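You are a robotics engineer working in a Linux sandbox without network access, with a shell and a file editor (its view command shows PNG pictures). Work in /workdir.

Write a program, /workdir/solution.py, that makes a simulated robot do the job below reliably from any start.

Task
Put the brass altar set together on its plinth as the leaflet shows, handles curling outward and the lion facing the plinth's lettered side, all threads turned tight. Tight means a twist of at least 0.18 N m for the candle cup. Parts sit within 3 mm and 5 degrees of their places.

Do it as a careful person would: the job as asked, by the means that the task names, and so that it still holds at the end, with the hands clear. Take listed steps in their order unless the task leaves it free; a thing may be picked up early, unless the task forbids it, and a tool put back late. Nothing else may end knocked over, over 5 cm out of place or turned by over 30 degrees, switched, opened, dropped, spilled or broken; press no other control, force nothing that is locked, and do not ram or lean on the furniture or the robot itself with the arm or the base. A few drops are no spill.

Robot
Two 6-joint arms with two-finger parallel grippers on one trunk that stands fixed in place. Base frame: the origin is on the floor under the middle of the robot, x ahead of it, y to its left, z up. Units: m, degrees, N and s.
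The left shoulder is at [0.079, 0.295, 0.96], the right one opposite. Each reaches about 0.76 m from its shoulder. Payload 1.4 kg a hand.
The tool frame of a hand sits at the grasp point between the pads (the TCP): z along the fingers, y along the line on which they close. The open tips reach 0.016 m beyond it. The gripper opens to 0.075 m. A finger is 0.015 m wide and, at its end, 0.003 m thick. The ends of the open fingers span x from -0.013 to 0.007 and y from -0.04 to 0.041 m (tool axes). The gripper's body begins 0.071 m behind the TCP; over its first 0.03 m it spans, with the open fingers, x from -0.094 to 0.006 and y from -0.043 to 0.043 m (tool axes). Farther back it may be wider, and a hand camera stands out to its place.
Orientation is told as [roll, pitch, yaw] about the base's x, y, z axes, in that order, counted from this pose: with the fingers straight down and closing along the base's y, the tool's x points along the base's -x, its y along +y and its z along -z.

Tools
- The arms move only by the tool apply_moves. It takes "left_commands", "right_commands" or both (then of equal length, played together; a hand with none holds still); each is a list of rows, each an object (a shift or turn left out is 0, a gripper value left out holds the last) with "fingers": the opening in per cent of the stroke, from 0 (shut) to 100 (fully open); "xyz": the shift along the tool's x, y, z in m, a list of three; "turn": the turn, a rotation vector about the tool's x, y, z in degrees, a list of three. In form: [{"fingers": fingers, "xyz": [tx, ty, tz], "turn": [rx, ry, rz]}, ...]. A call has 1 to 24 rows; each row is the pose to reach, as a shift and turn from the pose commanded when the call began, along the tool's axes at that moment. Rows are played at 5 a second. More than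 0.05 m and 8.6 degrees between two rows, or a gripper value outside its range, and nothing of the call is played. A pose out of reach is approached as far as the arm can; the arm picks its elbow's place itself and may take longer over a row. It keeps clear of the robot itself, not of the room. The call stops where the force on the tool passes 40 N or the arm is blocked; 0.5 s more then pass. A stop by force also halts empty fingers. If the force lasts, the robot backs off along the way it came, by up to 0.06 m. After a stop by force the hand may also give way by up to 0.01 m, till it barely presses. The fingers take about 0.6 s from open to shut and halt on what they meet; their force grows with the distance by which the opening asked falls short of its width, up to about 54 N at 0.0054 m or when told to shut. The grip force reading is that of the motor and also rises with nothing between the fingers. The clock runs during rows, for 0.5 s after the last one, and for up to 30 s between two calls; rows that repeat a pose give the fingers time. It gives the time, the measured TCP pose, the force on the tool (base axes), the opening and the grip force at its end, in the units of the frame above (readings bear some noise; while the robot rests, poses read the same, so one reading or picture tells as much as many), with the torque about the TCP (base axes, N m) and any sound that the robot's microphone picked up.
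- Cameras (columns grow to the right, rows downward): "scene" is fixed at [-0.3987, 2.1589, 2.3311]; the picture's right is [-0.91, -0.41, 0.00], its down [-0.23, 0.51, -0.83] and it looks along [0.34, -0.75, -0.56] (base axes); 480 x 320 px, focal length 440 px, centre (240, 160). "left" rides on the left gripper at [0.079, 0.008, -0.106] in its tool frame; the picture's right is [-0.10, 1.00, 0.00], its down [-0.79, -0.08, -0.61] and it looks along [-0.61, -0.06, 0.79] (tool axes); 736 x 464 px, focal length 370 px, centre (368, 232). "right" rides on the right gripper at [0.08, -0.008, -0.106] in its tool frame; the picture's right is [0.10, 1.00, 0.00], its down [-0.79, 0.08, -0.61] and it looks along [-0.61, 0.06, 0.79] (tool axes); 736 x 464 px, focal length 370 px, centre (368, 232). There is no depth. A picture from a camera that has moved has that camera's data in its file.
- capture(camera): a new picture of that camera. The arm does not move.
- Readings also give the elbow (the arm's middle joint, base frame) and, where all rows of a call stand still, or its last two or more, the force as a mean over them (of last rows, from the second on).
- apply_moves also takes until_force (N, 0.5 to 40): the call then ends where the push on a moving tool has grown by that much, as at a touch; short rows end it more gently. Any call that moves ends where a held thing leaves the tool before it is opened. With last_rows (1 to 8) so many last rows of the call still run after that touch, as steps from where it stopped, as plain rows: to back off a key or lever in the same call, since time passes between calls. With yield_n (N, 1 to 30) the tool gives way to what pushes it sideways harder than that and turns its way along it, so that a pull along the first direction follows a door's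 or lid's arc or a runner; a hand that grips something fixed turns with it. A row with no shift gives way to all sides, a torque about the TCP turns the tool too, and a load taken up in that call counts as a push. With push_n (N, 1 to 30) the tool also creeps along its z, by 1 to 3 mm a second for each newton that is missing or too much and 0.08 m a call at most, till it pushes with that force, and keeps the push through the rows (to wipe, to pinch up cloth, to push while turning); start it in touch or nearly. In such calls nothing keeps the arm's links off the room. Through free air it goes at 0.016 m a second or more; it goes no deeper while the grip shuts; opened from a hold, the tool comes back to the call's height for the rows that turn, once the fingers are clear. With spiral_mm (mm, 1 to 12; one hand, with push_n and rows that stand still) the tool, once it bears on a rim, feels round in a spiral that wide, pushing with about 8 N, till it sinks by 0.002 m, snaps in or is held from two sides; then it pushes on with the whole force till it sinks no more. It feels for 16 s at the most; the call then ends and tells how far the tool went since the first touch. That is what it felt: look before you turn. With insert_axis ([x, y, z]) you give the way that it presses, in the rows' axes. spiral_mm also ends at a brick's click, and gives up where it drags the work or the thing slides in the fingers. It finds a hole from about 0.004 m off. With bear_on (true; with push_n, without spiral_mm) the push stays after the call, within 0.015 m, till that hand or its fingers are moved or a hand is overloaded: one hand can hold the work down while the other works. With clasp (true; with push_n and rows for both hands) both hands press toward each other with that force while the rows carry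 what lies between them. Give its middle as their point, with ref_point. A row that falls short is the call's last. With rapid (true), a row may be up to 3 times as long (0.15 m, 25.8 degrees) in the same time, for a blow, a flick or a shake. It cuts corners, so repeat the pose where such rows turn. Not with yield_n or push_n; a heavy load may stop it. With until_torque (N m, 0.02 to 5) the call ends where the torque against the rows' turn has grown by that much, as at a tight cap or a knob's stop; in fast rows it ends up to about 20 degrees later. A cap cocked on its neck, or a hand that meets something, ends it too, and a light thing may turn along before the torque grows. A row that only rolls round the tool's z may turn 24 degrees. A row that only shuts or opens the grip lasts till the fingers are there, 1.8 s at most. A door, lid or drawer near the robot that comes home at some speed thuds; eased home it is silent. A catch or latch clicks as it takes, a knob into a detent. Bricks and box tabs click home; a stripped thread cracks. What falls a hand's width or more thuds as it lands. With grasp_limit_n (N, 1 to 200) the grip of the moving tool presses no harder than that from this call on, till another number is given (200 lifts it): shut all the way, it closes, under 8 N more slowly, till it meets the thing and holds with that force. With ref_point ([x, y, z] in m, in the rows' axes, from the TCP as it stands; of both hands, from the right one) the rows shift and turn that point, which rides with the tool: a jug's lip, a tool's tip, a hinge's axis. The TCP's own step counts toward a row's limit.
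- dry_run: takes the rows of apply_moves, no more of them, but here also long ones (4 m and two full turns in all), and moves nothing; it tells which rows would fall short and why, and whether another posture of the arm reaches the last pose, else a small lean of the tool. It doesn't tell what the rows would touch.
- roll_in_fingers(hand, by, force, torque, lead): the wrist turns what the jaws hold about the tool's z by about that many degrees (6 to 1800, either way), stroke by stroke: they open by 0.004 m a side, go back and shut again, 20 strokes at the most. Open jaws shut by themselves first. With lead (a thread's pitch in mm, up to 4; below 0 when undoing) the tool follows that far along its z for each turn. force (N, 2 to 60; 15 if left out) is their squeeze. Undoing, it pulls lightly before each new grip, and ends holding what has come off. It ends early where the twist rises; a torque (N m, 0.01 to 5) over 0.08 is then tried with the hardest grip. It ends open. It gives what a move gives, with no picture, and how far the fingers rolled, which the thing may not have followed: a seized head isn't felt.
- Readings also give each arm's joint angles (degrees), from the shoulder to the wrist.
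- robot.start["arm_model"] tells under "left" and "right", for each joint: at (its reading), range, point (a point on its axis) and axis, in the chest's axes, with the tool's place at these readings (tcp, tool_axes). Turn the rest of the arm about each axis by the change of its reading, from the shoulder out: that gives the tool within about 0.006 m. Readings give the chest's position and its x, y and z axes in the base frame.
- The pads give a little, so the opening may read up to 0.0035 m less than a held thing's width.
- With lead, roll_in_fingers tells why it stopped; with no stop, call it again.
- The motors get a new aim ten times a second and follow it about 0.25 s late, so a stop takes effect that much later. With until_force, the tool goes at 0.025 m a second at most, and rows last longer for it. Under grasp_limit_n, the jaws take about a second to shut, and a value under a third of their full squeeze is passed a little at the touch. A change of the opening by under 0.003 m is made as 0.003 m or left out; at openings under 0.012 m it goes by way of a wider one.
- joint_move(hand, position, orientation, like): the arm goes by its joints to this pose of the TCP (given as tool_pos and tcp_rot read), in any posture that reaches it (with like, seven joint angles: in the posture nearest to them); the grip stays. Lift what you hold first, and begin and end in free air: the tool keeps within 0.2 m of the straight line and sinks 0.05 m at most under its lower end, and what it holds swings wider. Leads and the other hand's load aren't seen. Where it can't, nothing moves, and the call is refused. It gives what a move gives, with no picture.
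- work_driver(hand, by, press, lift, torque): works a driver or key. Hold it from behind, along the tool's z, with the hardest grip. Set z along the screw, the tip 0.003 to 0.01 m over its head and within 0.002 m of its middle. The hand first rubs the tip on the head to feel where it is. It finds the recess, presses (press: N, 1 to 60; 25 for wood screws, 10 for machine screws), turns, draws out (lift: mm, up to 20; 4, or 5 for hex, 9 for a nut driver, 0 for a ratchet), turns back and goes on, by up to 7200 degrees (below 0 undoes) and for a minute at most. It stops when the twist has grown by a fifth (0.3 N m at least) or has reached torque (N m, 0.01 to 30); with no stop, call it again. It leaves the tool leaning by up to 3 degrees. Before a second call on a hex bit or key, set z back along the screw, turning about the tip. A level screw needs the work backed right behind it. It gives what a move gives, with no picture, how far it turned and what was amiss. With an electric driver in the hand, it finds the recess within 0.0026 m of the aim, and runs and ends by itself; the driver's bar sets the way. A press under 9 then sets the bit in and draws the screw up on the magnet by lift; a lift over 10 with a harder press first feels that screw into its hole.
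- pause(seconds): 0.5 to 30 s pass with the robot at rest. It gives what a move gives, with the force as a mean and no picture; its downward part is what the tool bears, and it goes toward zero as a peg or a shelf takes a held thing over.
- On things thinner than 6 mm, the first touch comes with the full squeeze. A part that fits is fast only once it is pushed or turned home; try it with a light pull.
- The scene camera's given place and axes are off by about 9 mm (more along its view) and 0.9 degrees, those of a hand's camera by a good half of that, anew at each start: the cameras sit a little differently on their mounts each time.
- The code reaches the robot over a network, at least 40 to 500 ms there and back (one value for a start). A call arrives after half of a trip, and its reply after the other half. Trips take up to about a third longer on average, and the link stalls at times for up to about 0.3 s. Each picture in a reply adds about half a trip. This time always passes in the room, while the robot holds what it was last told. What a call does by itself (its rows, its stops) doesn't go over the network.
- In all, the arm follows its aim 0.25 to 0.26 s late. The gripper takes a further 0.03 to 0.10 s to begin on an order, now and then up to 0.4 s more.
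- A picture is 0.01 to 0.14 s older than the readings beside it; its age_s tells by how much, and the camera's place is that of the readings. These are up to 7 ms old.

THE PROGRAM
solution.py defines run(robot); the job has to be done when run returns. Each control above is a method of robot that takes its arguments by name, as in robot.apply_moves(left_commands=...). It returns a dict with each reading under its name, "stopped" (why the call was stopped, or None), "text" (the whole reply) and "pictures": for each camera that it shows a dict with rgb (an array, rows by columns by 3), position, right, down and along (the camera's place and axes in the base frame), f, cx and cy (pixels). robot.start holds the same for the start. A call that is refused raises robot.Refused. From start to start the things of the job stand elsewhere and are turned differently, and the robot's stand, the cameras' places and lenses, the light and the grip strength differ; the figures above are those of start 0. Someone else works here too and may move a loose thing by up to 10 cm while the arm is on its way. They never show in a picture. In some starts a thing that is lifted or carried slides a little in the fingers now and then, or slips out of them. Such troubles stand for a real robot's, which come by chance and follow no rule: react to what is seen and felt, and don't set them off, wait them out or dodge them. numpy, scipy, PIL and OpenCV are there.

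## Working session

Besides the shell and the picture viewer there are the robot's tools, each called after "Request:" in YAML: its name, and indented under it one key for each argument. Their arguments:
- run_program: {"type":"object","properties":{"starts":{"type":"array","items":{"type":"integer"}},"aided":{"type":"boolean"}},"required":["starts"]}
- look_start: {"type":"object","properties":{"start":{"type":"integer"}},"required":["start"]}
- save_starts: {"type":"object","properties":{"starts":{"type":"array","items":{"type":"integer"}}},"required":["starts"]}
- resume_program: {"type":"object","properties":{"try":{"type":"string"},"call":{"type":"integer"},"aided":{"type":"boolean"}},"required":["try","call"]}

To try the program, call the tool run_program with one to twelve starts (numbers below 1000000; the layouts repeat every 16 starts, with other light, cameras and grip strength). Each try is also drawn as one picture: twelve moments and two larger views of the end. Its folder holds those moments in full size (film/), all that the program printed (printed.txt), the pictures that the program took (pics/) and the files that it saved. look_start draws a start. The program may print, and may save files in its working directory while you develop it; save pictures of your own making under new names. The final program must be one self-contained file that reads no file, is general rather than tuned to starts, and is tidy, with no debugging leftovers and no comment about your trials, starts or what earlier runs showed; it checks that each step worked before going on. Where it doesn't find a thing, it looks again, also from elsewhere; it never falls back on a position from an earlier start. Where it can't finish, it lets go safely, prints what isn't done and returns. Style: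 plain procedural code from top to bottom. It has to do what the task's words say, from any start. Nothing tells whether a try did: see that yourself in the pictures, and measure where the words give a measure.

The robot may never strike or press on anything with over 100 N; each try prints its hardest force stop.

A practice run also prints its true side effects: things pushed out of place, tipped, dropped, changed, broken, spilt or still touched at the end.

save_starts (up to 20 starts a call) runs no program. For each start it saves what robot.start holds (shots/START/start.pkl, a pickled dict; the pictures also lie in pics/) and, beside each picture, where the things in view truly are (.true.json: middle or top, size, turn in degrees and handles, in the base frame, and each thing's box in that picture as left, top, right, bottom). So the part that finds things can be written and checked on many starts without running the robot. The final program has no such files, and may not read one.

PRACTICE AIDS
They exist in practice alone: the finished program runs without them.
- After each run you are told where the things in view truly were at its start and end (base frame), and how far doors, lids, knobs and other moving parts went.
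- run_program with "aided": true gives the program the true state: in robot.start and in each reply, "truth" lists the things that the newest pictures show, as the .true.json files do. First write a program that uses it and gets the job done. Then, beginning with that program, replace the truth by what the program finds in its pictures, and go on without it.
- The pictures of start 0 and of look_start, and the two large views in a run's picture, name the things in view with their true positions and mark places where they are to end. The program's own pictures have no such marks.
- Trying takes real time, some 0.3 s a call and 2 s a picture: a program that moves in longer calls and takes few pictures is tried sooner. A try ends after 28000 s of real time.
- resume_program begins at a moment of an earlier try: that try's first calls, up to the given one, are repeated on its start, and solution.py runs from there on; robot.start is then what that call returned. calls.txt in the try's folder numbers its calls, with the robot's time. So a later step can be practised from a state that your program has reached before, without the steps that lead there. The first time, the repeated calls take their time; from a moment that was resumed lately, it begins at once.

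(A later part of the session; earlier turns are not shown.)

View /workdir/runs/050_start67/film.png

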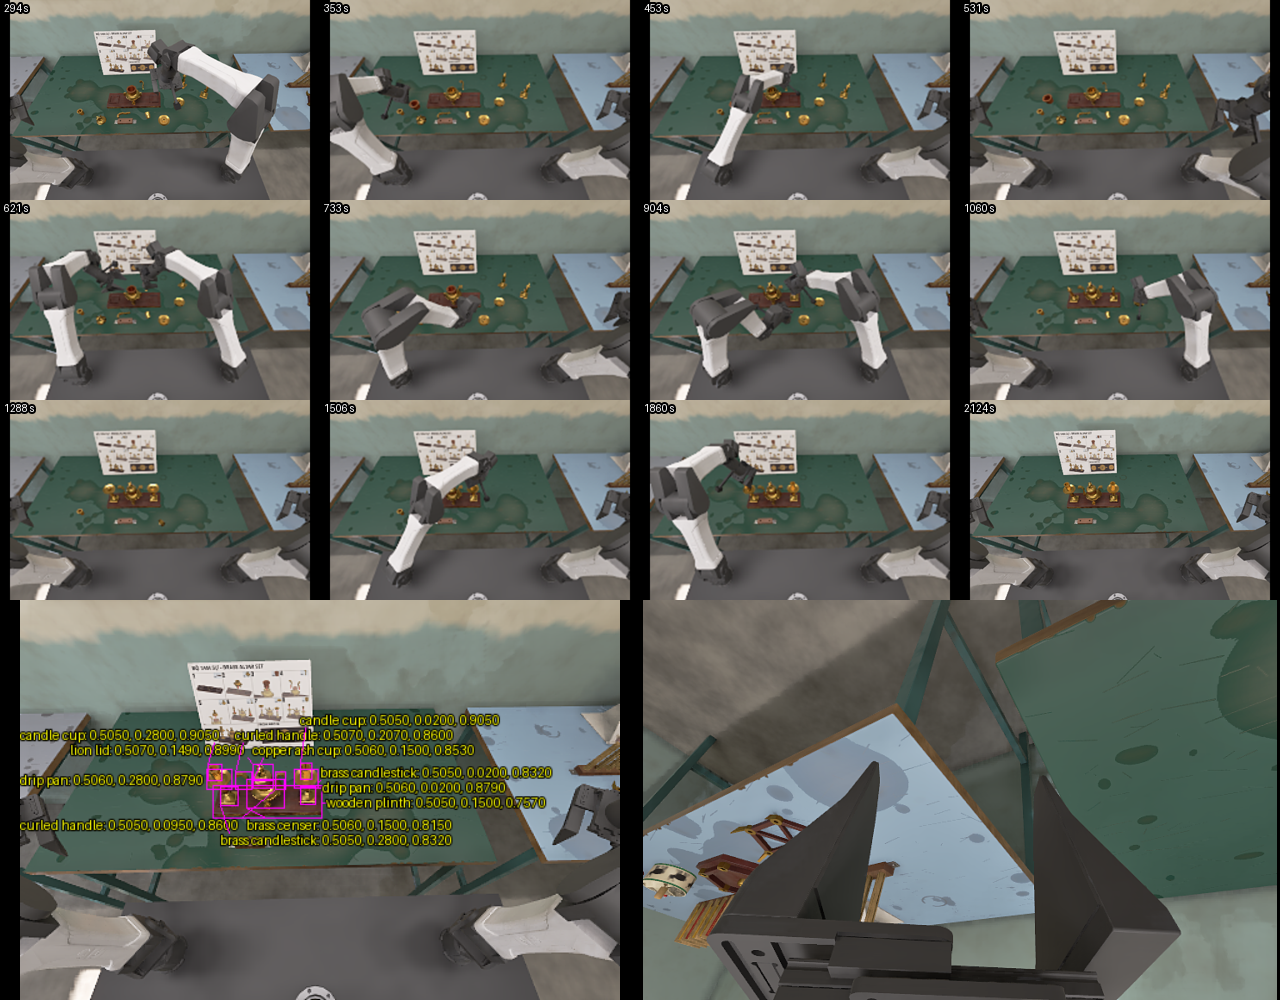

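```bash
cd /workdir; (TAG=b SOL=tmp/sol_b.py python3 tmp/mc.py base 0 1 2 3 4 5 6 7 > tmp/b0.txt & TAG=b SOL=tmp/sol_b.py python3 tmp/mc.py base 8 9 10 11 12 13 14 15 > tmp/b1.txt; wait); cat tmp/b0.txt tmp/b1.txt | cut -c1-260
```

```text
0 True 163 DRAW cup1 DRAW cup1 DRAW cup1 cup1:L5.6>t censer:L0.1>p ash cup:L0.2>p h1:L2.4>o h1:R0.5>p h2:L3.5>t h2:L1.8>p lid:L0.1>p st1:R0.6>p st2:L0.9>p pan1:L0.3>p pan2:L0.3>p cup1:L0.4>p cup2:L0.2>p
1 True 63 censer:L1.3>t censer:L0.3>p ash cup:L0.2>p h1:L2.4>o h1:R0.5>p h2:L2.7>p lid:L1.1>t lid:L0.1>p st1:R0.6>p st2:L1.7>p pan1:L0.3>p pan2:L0.3>p cup1:L1.3>t cup1:R0.2>p cup2:L1.4>t cup2:L0.2>p
2 True 13 censer:L0.0>p ash cup:L0.5>p h1:L2.1>o h1:R0.1>p h2:R2.1>o h2:L0.1>p lid:L0.0>p st1:R0.7>p st2:R1.2>p pan1:R0.3>p pan2:R0.6>p cup1:R0.3>p cup2:L1.3>p
3 True 74 h1:L4.9>t cup2:L1.1>t censer:L0.0>p ash cup:L0.2>p h1:R2.2>o h1:L0.2>p h2:L2.7>p lid:L0.0>p st1:R0.5>p st2:R1.5>p pan1:R0.3>p pan2:L0.3>p cup1:L1.3>t cup1:R0.2>p cup2:L0.0>p
4 True 13 DRAW pan2 censer:L0.3>p ash cup:L0.2>p h1:R2.2>o h1:L0.2>p h2:L1.8>p lid:L0.4>p st1:R0.5>p st2:L0.6>p pan1:R0.4>p pan2:R1.8>t pan2:L0.3>p cup1:R0.2>p cup2:L0.2>p
5 True 33 censer:L0.0>p ash cup:L0.2>p h1:L2.2>o h1:R0.2>p h2:R2.1>o h2:L0.2>p lid:L0.1>p st1:R0.7>p st2:L1.1>p pan1:R0.3>p pan2:R1.5>t pan2:L0.3>p cup1:R0.2>p cup2:R1.4>t cup2:L0.0>p
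6 True 20 censer:L1.0>t censer:L0.0>p ash cup:L0.2>p h1:L2.3>o h1:R0.3>p h2:L3.2>t h2:R1.6>p lid:L1.1>t lid:L0.1>p st1:R0.5>p st2:L1.5>p pan1:R0.3>p pan2:L0.3>p cup1:L0.8>p cup2:L0.5>p
7 True 8 censer:L0.1>p ash cup:L0.3>p h1:L2.2>o h1:R0.3>p h2:L3.2>t h2:L1.5>p lid:L0.1>p st1:R0.5>p st2:L1.2>p pan1:R0.3>p pan2:L0.3>p cup1:R0.4>p cup2:L0.3>p
8 True 18 censer:L0.0>p ash cup:L0.2>p h1:L2.2>o h1:R0.1>p h2:L3.8>o h2:R1.4>t h2:L0.4>p lid:L1.3>p st1:R0.5>p st2:L0.6>p pan1:L0.3>p pan2:L0.3>p cup1:L0.2>p cup2:L0.7>p
9 True 47 censer:L0.3>p ash cup:L0.2>p h1:L2.2>o h1:R0.2>p h2:L1.6>p lid:L1.1>t lid:R0.1>p st1:R0.3>p st2:R0.7>p pan1:R0.3>p pan2:R0.4>p cup1:R0.2>p cup2:L1.3>t cup2:R0.2>p
10 True 57 cup2:L1.5>t censer:L0.2>p ash cup:L0.2>p h1:R2.2>o h1:L0.1>p h2:R1.5>p lid:L0.0>p st1:R0.5>p st2:R1.3>p pan1:R0.3>p pan2:L0.3>p cup1:R0.7>p cup2:L0.3>p
11 True 12 censer:L1.0>t censer:L0.0>p ash cup:L0.2>p h1:R2.1>o h1:L0.1>p h2:L2.3>p lid:L0.9>p st1:R0.5>p st2:L0.7>p pan1:R0.3>p pan2:L0.3>p cup1:L0.3>p cup2:L0.2>p
12 True 17 censer:L0.0>p ash cup:L0.2>p h1:L2.0>o h1:R0.1>p h2:L2.0>p lid:L1.1>t lid:R0.1>p st1:R0.1>p st2:R0.7>p pan1:L0.3>p pan2:R0.7>p cup1:R0.3>p cup2:L0.6>p
13 True 14 lid:L1.6>t censer:L1.0>t censer:L0.0>p ash cup:L0.2>p h1:R2.6>o h1:L0.4>p h2:L3.3>t h2:L1.6>p lid:R0.6>p st1:R0.5>p st2:R1.3>p pan1:R0.3>p pan2:L0.3>p cup1:R0.3>p cup2:L0.3>p
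14 True 20 pan2:L1.7>t censer:L1.1>t censer:L0.0>p ash cup:L0.2>p h1:L2.2>o h1:R0.3>p h2:L2.4>p lid:L1.1>t lid:L0.1>p st1:R0.5>p st2:L0.6>p pan1:L0.3>p pan2:L0.3>p cup1:R0.2>p cup2:L0.3>p
15 True 54 DRAW h2 cup2:L1.4>t censer:L0.1>p ash cup:L0.2>p h1:R2.1>o h1:L0.2>p h2:L3.4>t h2:R1.5>p lid:L1.1>p st1:R0.3>p st2:L0.7>p pan1:R0.3>p pan2:L0.3>p cup1:R0.3>p cup2:L0.2>p
```

```bash
cd /workdir; cat dev/build.py dev/p0_dev.py; cat dev/p1_geometry.py
```

```text
import glob,sys,re
final='final' in sys.argv
s='\n'.join(open(f).read().strip('\n')+'\n\n' for f in sorted(glob.glob('/workdir/dev/p[0-9]_*.py')))
if final: s=''.join(l.replace('#FINAL ','') for l in s.splitlines(True) if '# DEV' not in l)
s=re.sub(r'\n{4,}','\n\n\n',s).strip('\n')+'\n'
open('/workdir/solution.py' if final or 'go' in sys.argv else '/workdir/tmp/sol.py','w').write(s)
if 'go' in sys.argv: open('/workdir/tmp/sol.py','w').write(s)
import os; os.environ['OPENBLAS_NUM_THREADS']='1'  # DEV
import sys, traceback; sys.path.insert(0,'/workdir/dev')  # DEV
from devtools import trace, Spy, snap, checkpoint, resumed, dump, experiment  # DEV
import cv2
import numpy as np
from scipy.interpolate import CubicSpline
from scipy.linalg import block_diag
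from scipy.ndimage import map_coordinates
from scipy.spatial import ConvexHull, cKDTree
from scipy.spatial.transform import Rotation

# ---------------------------------------------------------------- geometry

MM = 0.001
UP = np.array([0.0, 0.0, 1.0])


def unit(v):
    v = np.asarray(v, float)
    return v / (np.linalg.norm(v, axis=-1, keepdims=True) + 1e-12)


def pose(R=np.eye(3), p=(0, 0, 0)):
    """A 4 x 4 pose. This and the next helpers also take stacks of poses."""
    T = np.zeros(np.broadcast_shapes(np.shape(R)[:-2], np.shape(p)[:-1]) + (4, 4))
    T[..., :3, :3], T[..., :3, 3], T[..., 3, 3] = R, p, 1
    return T


def shift(x=0.0, y=0.0, z=0.0):
    return pose(p=np.stack(np.broadcast_arrays(x, y, z), -1))


def turn(axis, degrees):
    i, j = {"x": (1, 2), "y": (2, 0), "z": (0, 1)}[axis]
    c, s = np.cos(np.radians(degrees)), np.sin(np.radians(degrees))
    T = np.tile(np.eye(4), np.shape(degrees) + (1, 1))
    T[..., i, i], T[..., i, j], T[..., j, i], T[..., j, j] = c, -s, s, c
    return T


def inverse(T):
    R = np.swapaxes(T[..., :3, :3], -1, -2)
    return pose(R, -(R @ T[..., :3, 3:])[..., 0])


def apply(T, points):
    moved = np.asarray(points) @ np.swapaxes(T[..., :3, :3], -1, -2)
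    return moved + (T[:3, 3] if T.ndim == 2 else T[..., None, :3, 3])


def combine(*stacks):
    """Every product of one pose from each stack."""
    T = np.eye(4)[None]
    for stack_of_poses in stacks:
        T = (T[:, None] @ np.reshape(stack_of_poses, (1, -1, 4, 4))).reshape(-1, 4, 4)
    return T


def from_twist(x):
    return pose(cv2.Rodrigues(np.array(x[3:], float))[0], x[:3])


def to_twist(T):
    return np.r_[T[:3, 3], Rotation.from_matrix(T[:3, :3]).as_rotvec()]


def gap(A, B):
    """Distance (m) and angle (degrees) between two poses."""
    x = to_twist(inverse(A) @ B)
    return np.linalg.norm(x[:3]), np.degrees(np.linalg.norm(x[3:]))


def heading(v):
    return np.degrees(np.arctan2(v[..., 1], v[..., 0]))


def lean(T):
    """The angle of a pose's z axis from straight up."""
    return np.degrees(np.arccos(np.clip(T[..., 2, 2], -1, 1)))


# ---------------------------------------------------------------- solids, in mm


def polygon_distance(polygon, u, v):
    """Signed distance to a polygon, negative inside."""
    best, inside = np.full(u.shape, np.inf), np.zeros(u.shape, bool)
    for a, b in zip(polygon, np.roll(polygon, -1, 0)):
        e, du, dv = b - a, u - a[0], v - a[1]
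        t = np.clip((du * e[0] + dv * e[1]) / (e @ e + 1e-12), 0, 1)
        best = np.minimum(best, (du - t * e[0]) ** 2 + (dv - t * e[1]) ** 2)
        inside ^= ((a[1] > v) != (b[1] > v)) & (du < e[0] * dv / (e[1] + 1e-12))
    return np.sqrt(best) * np.where(inside, -1, 1)


def profile_distance(profile, r, z):
    """Signed distance to a profile of (radius, height); an open one is closed inward."""
    if np.abs(profile[0] - profile[-1]).max() > 1e-9:
        profile = np.vstack([[-500, profile[0, 1]], profile, [-500, profile[-1, 1]]])
    if r.size < 50000:
        return polygon_distance(profile, r, z)
    step = max(0.25, np.sqrt(np.ptp(r) * np.ptp(z) / 60000))
    table = polygon_distance(profile, *np.meshgrid(np.arange(r.min(), r.max() + step, step),
                                                   np.arange(z.min(), z.max() + step, step), indexing="ij"))
    return map_coordinates(table, [(r - r.min()) / step, (z - z.min()) / step], order=1, mode="nearest")


def lathe(profile, T=np.eye(4), sectors=64):
    """A solid of revolution; the profile runs from the bottom round the outside."""
    profile = np.array(profile, float)
    a = np.arange(sectors) * 2 * np.pi / sectors
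    r, z = profile[:, :1], profile[:, 1:]
    mesh = np.stack([r * np.cos(a), r * np.sin(a), z + 0 * a], -1)
    return dict(mesh=mesh, T=T, distance=lambda p: profile_distance(profile, np.hypot(p[:, 0], p[:, 1]), p[:, 2]))


def moulding(polygon, profile, T=np.eye(4)):
    """An anticlockwise polygon, widened by r at each height z of the profile."""
    polygon, profile = np.array(polygon, float), np.array(profile, float)
    out = unit(np.roll(polygon, -1, 0) - polygon)[:, ::-1] * [1, -1]
    mitre = (out + np.roll(out, 1, 0)) / (1 + np.sum(out * np.roll(out, 1, 0), 1, keepdims=True))
    mesh = np.array([np.c_[polygon + r * mitre, np.full(len(polygon), z)] for r, z in profile])

    def distance(p):
        if len(polygon) == 4:
            r = np.max([(p[:, :2] - a) @ n for a, n in zip(polygon, out)], 0)
        else:
            r = polygon_distance(polygon, p[:, 0], p[:, 1])
        return profile_distance(profile, r, p[:, 2])
    return dict(mesh=mesh, T=T, distance=distance)


def rectangle(a, b):
    return [(a, -b), (a, b), (-a, b), (-a, -b)]


def slab(bottom, top):
    return [(-0.3, bottom), (0, bottom), (0, top), (-0.3, top)]


def box(x0, x1, y0, y1, z0, z1):
    return moulding([(x1, y0), (x1, y1), (x0, y1), (x0, y0)], slab(z0, z1))


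def curve(points):
    """A smooth profile through the points."""
    t = np.arange(len(points))
    return list(CubicSpline(t, points, bc_type="natural")(np.arange(0, t[-1] + 0.1, 0.5)))


def spheroid(centre, radius, half_length=None, axis=(0, 0, 1)):
    a = np.linspace(-np.pi / 2, np.pi / 2, 13)
    R = Rotation.align_vectors([unit(axis)], [UP])[0].as_matrix()
    return lathe(np.c_[radius * np.cos(a), (half_length or radius) * np.sin(a)], pose(R, centre), 20)


def stack(levels):
    """A solid through rectangles (z, x0, x1, y0, y1) at rising heights."""
    L = np.array(levels, float)
    rings = [[(x1, y0, z), (x1, y1, z), (x0, y1, z), (x0, y0, z)] for z, x0, x1, y0, y1 in L]
    mesh = np.array([[np.mean(rings[0], 0)] * 4] + rings + [[np.mean(rings[-1], 0)] * 4])

    def distance(p):
        x0, x1, y0, y1 = (np.interp(p[:, 2], L[:, 0], L[:, k]) for k in (1, 2, 3, 4))
        d = np.array([np.maximum(0.75 * (x0 - p[:, 0]), p[:, 0] - x1), np.maximum(y0 - p[:, 1], p[:, 1] - y1),
                      np.maximum(L[0, 0] - p[:, 2], p[:, 2] - L[-1, 0])])
        return np.linalg.norm(np.maximum(d, 0), axis=0) + np.minimum(d.max(0), 0)
    return dict(mesh=mesh, T=np.eye(4), distance=distance)


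def solids_distance(solids, points):
    return np.min([s["distance"](apply(inverse(s["T"]), points)) for s in solids] + [np.full(len(points), 1e3)], 0)


def mesh_edges(solid):
    """Start, end and the two face normals of every edge of a solid."""
    A = apply(solid["T"], solid["mesh"])
    B = np.roll(A, -1, 1)
    N = unit(np.cross(B[:-1] - A[1:], B[1:] - A[:-1]))
    rings, seams = (A[1:-1], B[1:-1], N[:-1], N[1:]), (A[:-1], A[1:], np.roll(N, 1, 1), N)
    return [np.vstack([r.reshape(-1, 3), s.reshape(-1, 3)]) for r, s in zip(rings, seams)]


def build_model(solids, step=1.0):
    """Edge samples, surface points and a distance grid of a union of solids, in metres."""
    samples = []
    for solid in solids:
        a, b, n1, n2 = mesh_edges(solid)
        count = np.ceil(np.linalg.norm(b - a, axis=1) / 1.2 - 1e-6).astype(int)
        count[np.sum(n1 * n2, 1) > 1 - 1e-7] = 0
        edge = np.repeat(np.arange(len(a)), count)
        along = (np.arange(len(edge)) - np.repeat(np.cumsum(count) - count, count) + 0.5) / count[edge]
        p = a[edge] + along[:, None] * (b - a)[edge]
        others = [s for s in solids if s is not solid]
        bare = np.maximum(*(solids_distance(others, p + 0.4 * n[edge]) for n in (n1, n2))) > 0.1
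        samples.append([x[bare] for x in (p, (b - a)[edge] / count[edge, None], n1[edge], n2[edge])])
    p, piece, n1, n2 = (np.vstack(x) for x in zip(*samples))
    corners = np.vstack([apply(s["T"], s["mesh"]).reshape(-1, 3) for s in solids])
    low, high = corners.min(0) - 4 * step, corners.max(0) + 4 * step
    cells = np.stack(np.meshgrid(*(np.arange(a, b, step) for a, b in zip(low, high)), indexing="ij"), -1)
    grid = solids_distance(solids, cells.reshape(-1, 3)).reshape(cells.shape[:3])
    skin = cells[(grid <= 0.3 * step) & (grid > -0.9 * step)]
    skin = skin[np.unique(np.floor(skin / max(3.0, 2.5 * step)), axis=0, return_index=True)[1]]
    return dict(p=p * MM, piece=piece * MM, n1=n1, n2=n2, crease=np.sum(n1 * n2, 1) < np.cos(np.radians(24)),
                grid=(grid * MM).astype(np.float32), low=low * MM, high=cells[-1, -1, -1] * MM, step=step * MM,
                skin=skin * MM, hull=corners[ConvexHull(corners).vertices] * MM, centre=cells[grid < 0].mean(0) * MM)


def model_distance(model, points):
    """Distance of points (in the model's frame) from its surface."""
    near = np.clip(points, model["low"], model["high"])
    d = map_coordinates(model["grid"], ((near - model["low"]) / model["step"]).T, order=1, mode="nearest")
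    beyond = np.linalg.norm(points - near, axis=1)
    return np.where(beyond > 0, np.hypot(beyond + 3 * model["step"], d - 3 * model["step"]), d)


def blocked(model, points, origin, margin):
    """Which of the points the model hides from an eye at the origin (all in the model's frame)."""
    ray = origin - points
    length = np.linalg.norm(ray, axis=1)
    ray = ray / length[:, None] + 1e-12
    a, b = (model["low"] - points) / ray, (model["high"] - points) / ray
    first, last = np.maximum(np.minimum(a, b).max(1), 0), np.minimum(np.maximum(a, b).min(1), length)
    hit = last > first
    if hit.any():
        count = int(min(90, (last - first)[hit].max() / (1.3 * model["step"]))) + 2
        t = first[hit, None] + (last - first)[hit, None] * np.linspace(0, 1, count)
        d = model_distance(model, (points[hit, None] + t[..., None] * ray[hit, None]).reshape(-1, 3)).reshape(t.shape)
        hit[hit] = (d < np.minimum(margin, 0.1 * t) - 0.15 * MM).any(1)
    return hit
```

```bash
cd /workdir; cat dev/p4_vision.py
```

```text
# ---------------------------------------------------------------- pictures

TONES = np.float32([[0.35, 0.5, 0.15], [1, -1, 0], [0, 0.7, -0.7]]).T
# Polished metal takes on the colours of what it mirrors.
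LOOKS = {"brass": ("brass", "copper"), "copper": ("brass", "copper", "wood"), "wood": ("wood",), "grey": ("grey",)}


def ramp(x, a, b):
    return np.clip((x - a) / (b - a), 0, 1)


def make_view(rgb, hand, readings):
    """A picture, with how much each pixel looks like each material. The grey gripper gives the white balance."""
    soft = cv2.GaussianBlur(rgb.astype(np.float32), (0, 0), 0.7) + 6
    red, yellow, light = np.log(soft[..., 0] / soft[..., 1]), np.log(soft[..., 1] / soft[..., 2]), soft[..., 1]
    gripper = np.s_[425:, 290:450]
    red, yellow = red - np.median(red[gripper]), yellow - np.median(yellow[gripper])
    hue, depth = np.degrees(np.arctan2(yellow, red)), np.hypot(red, yellow)
    gleam = ramp(light, 170, 225) * ramp(yellow, 0.04, 0.12)
    paints = dict(
        brass=np.maximum(ramp(hue, 36, 50) * ramp(hue, 135, 115) * ramp(yellow, 0.2, 0.32), gleam),
        copper=ramp(hue, 18, 28) * ramp(hue, 58, 48) * ramp(depth, 0.36, 0.48),
        wood=ramp(hue, -40, -15) * ramp(red, 0.03, 0.13)
        * np.maximum(ramp(hue, 32, 22), ramp(hue, 55, 42) * ramp(depth, 0.5, 0.4)),
        grey=ramp(depth, 0.16, 0.08) * ramp(light, 170, 140),
        paper=ramp(light, 150, 190) * ramp(depth, 0.25, 0.15),
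        green=ramp(red, -0.03, -0.12) * ramp(light, 190, 160))
    grain = np.median(np.linalg.norm(np.diff(cv2.blur(rgb[:400] @ TONES, (1, 3)), axis=1), axis=2))
    return dict(rgb=rgb, hand=hand, readings=readings, slack=np.zeros(6), lens=ARMS[hand]["lens"],
                faint=3 + 1.5 * grain, paints={k: np.uint8(255 * v) for k, v in paints.items()})


def look(hand):
    picture = STATE["robot"].capture(camera=hand)["pictures"][hand]
    note_pose(hand, camera_pose(picture) @ inverse(ARMS[hand]["mount"]))
    return make_view(picture["rgb"], hand, STATE["readings"])


def each(views):
    """Go through views with the arms set as they stood for each, and leave them as they stand now."""
    try:
        for view in views:
            q, opening = view["readings"][view["hand"]]
            stage({**view["readings"], view["hand"]: (q + np.degrees(view["slack"]), opening)})
            yield view
    finally:
        stage(STATE["readings"])


def eye(view):
    return world(view["hand"] + " camera")


def paint_of(view, name):
    return np.max([view["paints"][paint] for paint in LOOKS[FRAMES[name]["model"]["paint"]]], 0) * np.float32(1 / 255)


def project(lens, points):
    return points[..., :2] / np.maximum(points[..., 2:], 1e-3) * lens[0] + lens[1:]


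def pixels(view, points):
    return project(view["lens"], apply(inverse(eye(view)), points))


def in_picture(u):
    return (u > 4).all(-1) & (u < [731, 459]).all(-1)


def pixel_ray(lens, u):
    u = np.asarray(u, float)
    return unit(np.concatenate([(u - lens[1:]) / lens[0], np.ones(u.shape[:-1] + (1,))], -1))


def sample(image, u, kind=cv2.INTER_LINEAR):
    u = np.clip(u, -9000, 9000).astype(np.float32)
    return cv2.remap(image, u[..., 0], u[..., 1], kind, borderMode=cv2.BORDER_REPLICATE)


def cover(view, names, grow):
    """The pixels within the bodies' convex outlines, grown by some pixels."""
    mask = np.zeros(view["rgb"].shape[:2], np.uint8)
    for name in names:
        points = apply(inverse(eye(view)) @ world(name), FRAMES[name]["model"]["hull"])
        if (points[:, 2] > 0.02).sum() > 3:
            u = project(view["lens"], points[points[:, 2] > 0.02])
            cv2.fillConvexPoly(mask, cv2.convexHull(np.int32(np.round(u))), 1)
    return cv2.dilate(mask, np.ones((2 * grow + 1,) * 2, np.uint8))


# ---------------------------------------------------------------- fitting shapes to pictures


def outline(view, name, spacing):
    """The visible edge points of a body: place on it, pixel, normal, and whether it is an outer edge."""
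    model, lens, to_camera = FRAMES[name]["model"], view["lens"], inverse(eye(view))
    T = to_camera @ world(name)
    if not in_picture(project(lens, apply(T, model["hull"]))).any():
        return None
    origin = inverse(T)[:3, 3]
    facing1, facing2 = (np.einsum("ij,ij->i", model[n], origin - model["p"]) > 0 for n in ("n1", "n2"))
    i = np.nonzero((facing1 != facing2) | (model["crease"] & facing1))[0]
    q = apply(T, model["p"][i])
    u = project(lens, q)
    along = project(lens, q + model["piece"][i] @ T[:3, :3].T) - u
    length = np.linalg.norm(along, axis=1) * ((q[:, 2] > 0.03) & in_picture(u))
    if length.sum() < 10 * spacing:
        return None
    k = np.unique(np.searchsorted(np.cumsum(length), np.arange(0.5, length.sum(), spacing)))
    i, q, u, normal = i[k], q[k], u[k], unit(along[k])[:, ::-1] * [1, -1]
    outward = (model["n1"][i] + model["n2"][i]) @ T[:3, :3].T
    normal *= np.sign(np.sum((project(lens, q + 1e-4 * outward) - u) * normal, 1, keepdims=True) + 1e-12)
    lifted = model["p"][i] + 0.25 * MM * unit(model["n1"][i] * facing1[i, None] + model["n2"][i] * facing2[i, None])
    seen, outer = ~blocked(model, lifted, origin, 0), facing1[i] != facing2[i]
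    lifted, past = apply(T, lifted), pixel_ray(lens, u + 2.0 * normal) * 0.9
    for body in bodies():
        back, shape = inverse(to_camera @ world(body)), FRAMES[body]["model"]
        if body != name and seen.any():
            margin = 0.3 * MM if body in lineage(name) or name in lineage(body) else 1.2 * MM
            seen[seen] = ~blocked(shape, apply(back, lifted[seen]), back[:3, 3], margin)
        if shape["paint"] in LOOKS[model["paint"]] and (seen & outer).any():
            outer[seen & outer] = ~blocked(shape, apply(back, past[seen & outer]), back[:3, 3], 0)
    if seen.sum() < 6:
        return None
    return dict(p=model["p"][i[seen]], u=u[seen], normal=normal[seen], outer=outer[seen], depth=q[seen, 2])


def edge_candidates(view, name, line, reach):
    """The picture's edges along the normal of each outline point: offsets, strengths, and how their colours suit."""
    s = np.arange(-reach - 2.5, reach + 2.6, 0.5)
    track = line["u"][:, None] + s[None, :, None] * line["normal"][:, None]
    side, rgb = 1.2 * line["normal"][:, None, ::-1] * [1, -1], view["rgb"].astype(np.float32)
    tone = sum(sample(rgb, track + k * side, cv2.INTER_CUBIC) for k in (-1, 0, 1)) @ TONES / 3
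    slope = np.linalg.norm(tone[:, 5:-3] - tone[:, 3:-5], axis=2)
    a, b, c = slope[:, :-2], slope[:, 1:-1], slope[:, 2:]
    peak = (b > a) & (b >= c)
    paint = sample(paint_of(view, name), track)
    inside, beyond = np.maximum(paint[:, :-10], paint[:, 2:-8]), np.minimum(paint[:, 10:], paint[:, 8:-2])
    match = np.where(line["outer"][:, None], 0.06 + 0.94 * inside * (1 - beyond), 0.15 + 0.45 * inside * beyond)
    offset = s[5:-5] + 0.25 * (a - c) / np.minimum(a - 2 * b + c, -1e-6) * peak
    return offset, peak * b ** 3 / (b ** 3 + view["faint"] ** 3), match


def pixel_motion(view, name, points, free):
    """How the pixels of a body's points move as the free frames are nudged (points x 2 x 6 for each frame)."""
    C, X = eye(view), apply(world(name), points)
    q = apply(inverse(C), X)
    G = np.stack([np.outer(1 / q[:, 2], C[:3, k]) - np.outer(q[:, k] / q[:, 2] ** 2, C[:3, 2]) for k in (0, 1)], 1)
    blocks = []
    for frame in free:
        link = frame.removesuffix(" arm")
        moved = G * view["lens"][0] * ((link in lineage(name)) - (link in lineage(view["hand"] + " camera")))
        if link in SIDES:
            levers = joint_levers(link, ARMS[link]["links"], X)
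            if frame != link:
                home = joint_frames(link, HOME + joint_errors(link))
                levers = levers - joint_levers(link, home, home[-1][:3, 3])
            blocks.append(moved @ levers)
        else:
            axes = world(FRAMES[frame]["parent"])[:3, :3]
            blocks += [moved @ axes, np.cross((X - world(frame)[:3, 3])[:, None], moved) @ axes]
    return np.concatenate(blocks, 2)


def nudge_all(free, x):
    for name, part in zip(free, x.reshape(-1, 6)):
        nudge(name, part)
    stage(STATE["readings"])


def seek(views, names, priors, scale=1.0, tries=600, rounds=7):
    """Move the frames in priors (name: covariance) till the bodies' outlines enclose their colours: wide and rough."""
    free, parts = list(priors), []
    for view in each(views):
        for name in names:
            line = outline(view, name, 6.0)
            if line and line["outer"].sum() > 3:
                p, u, normal = (line[key][line["outer"]] for key in ("p", "u", "normal"))
                motion = pixel_motion(view, name, p, free).reshape(2 * len(p), -1)
                parts.append((paint_of(view, name), u, normal, motion))
    if not parts:
        return
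    cov, drift = block_diag(*priors.values()), np.concatenate([FRAMES[name]["drift"] for name in free])
    random, mean, info, cov = np.random.default_rng(0), 0 * drift, np.linalg.inv(cov), cov * scale ** 2
    motion = np.vstack([part[3] for part in parts])
    for _ in range(rounds):
        width = np.clip(0.5 * np.sqrt(np.mean(np.sum(motion @ cov * motion, 1))), 1.5, 8.0)
        x = mean + random.standard_normal((tries, len(mean))) @ np.linalg.cholesky(cov).T
        x[0] = mean
        score = -0.002 * np.sum((x + drift) @ info * (x + drift), 1)
        for paint, u, normal, m in parts:
            soft, at = cv2.GaussianBlur(paint, (0, 0), 0.6 * width), u + (x @ m.T).reshape(tries, -1, 2)
            score += (sample(soft, at - width * normal) - sample(soft, at + width * normal)).sum(1) * 2 / len(motion)
        best = x[np.argsort(-score)[:tries // 15]]
        mean, cov = best[:tries // 60].mean(0), 0.8 * np.cov(best.T) + 0.2 * cov
    nudge_all(free, mean)


def fit(views, names, priors, widths=(3.0, 1.6, 0.9), slack=0.001):
    """Move the frames in priors till the bodies' edges lie on the pictures' edges.

    Each view may also correct its arm's joints by about slack degrees, and each outline may be a little bolder or
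    leaner. Returns for each body the share of its outer edge points that were found (before a ground of like colour,
    any edge counts, but for less), their number, and the share of all its edge points."""
    free, slacks = list(priors), np.radians(np.repeat(slack * np.ones(len(views)), 6))
    for width in widths:
        rows, bold = [], []
        for k, view in enumerate(each(views)):
            for name in names:
                line = outline(view, name, max(2.5, width))
                if line:
                    motion = pixel_motion(view, name, line["p"], free + [view["hand"]])
                    J = np.einsum("ij,ijk->ik", line["normal"], motion)
                    J = np.hstack([J[:, :-6], np.kron(np.eye(len(views))[k], J[:, -6:])])
                    edges = edge_candidates(view, name, line, int(3 * width) + 1)
                    scale = MM * view["lens"][0] / line["depth"][:, None]
                    rows.append((J, *edges, line["outer"], scale, np.full(len(J), names.index(name))))
                    bold.append((0.3 + 0.15 * scale) * line["outer"][:, None])
        if not rows:
            return {name: (0.0, 0, 0.0) for name in names}
        J, offset, strength, match, outer, scale, owner = (np.concatenate(column) for column in zip(*rows))
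        J, weight = np.hstack([J, block_diag(*bold)]), strength * match
        info = np.linalg.inv(block_diag(*priors.values(), np.diag(slacks ** 2), np.eye(len(bold))))
        drift = np.concatenate([FRAMES[name]["drift"] for name in free] + [view["slack"] for view in views])
        drift, x = np.r_[drift, np.zeros(len(bold))], np.zeros(len(info))
        for _ in range(8):
            belief = weight * np.exp(-0.5 * ((offset - (J @ x)[:, None]) / width) ** 2)
            total = belief.sum(1)
            aim = (belief * offset).sum(1) / (total + 1e-9)
            trust = total / (total + 0.25) / ((1.5 * width) ** 2 + 2 * scale[:, 0] ** 2)
            x = np.linalg.solve(J.T @ (J * trust[:, None]) + info, J.T @ (trust * aim) - info @ drift)
        for view, part in zip(views, x[6 * len(free):-len(bold)].reshape(-1, 6)):
            view["slack"] = view["slack"] + part
        nudge_all(free, x[:6 * len(free)])
    close = np.abs(offset - (J @ x)[:, None]) < np.maximum(1.3, 0.7 * scale)
    hit, edged = (weight * close).max(1) > np.where(outer, 0.3, 0.2), (strength * close).max(1) > 0.5

    def share(found, among):
        return found[among].sum() / (among.sum() + 3)
    return {name: (max(share(hit, outer & own), share(edged, outer & own) - 0.22), sum(outer & own), share(hit, own))
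            for name, own in zip(names, owner == np.arange(len(names))[:, None])}
```

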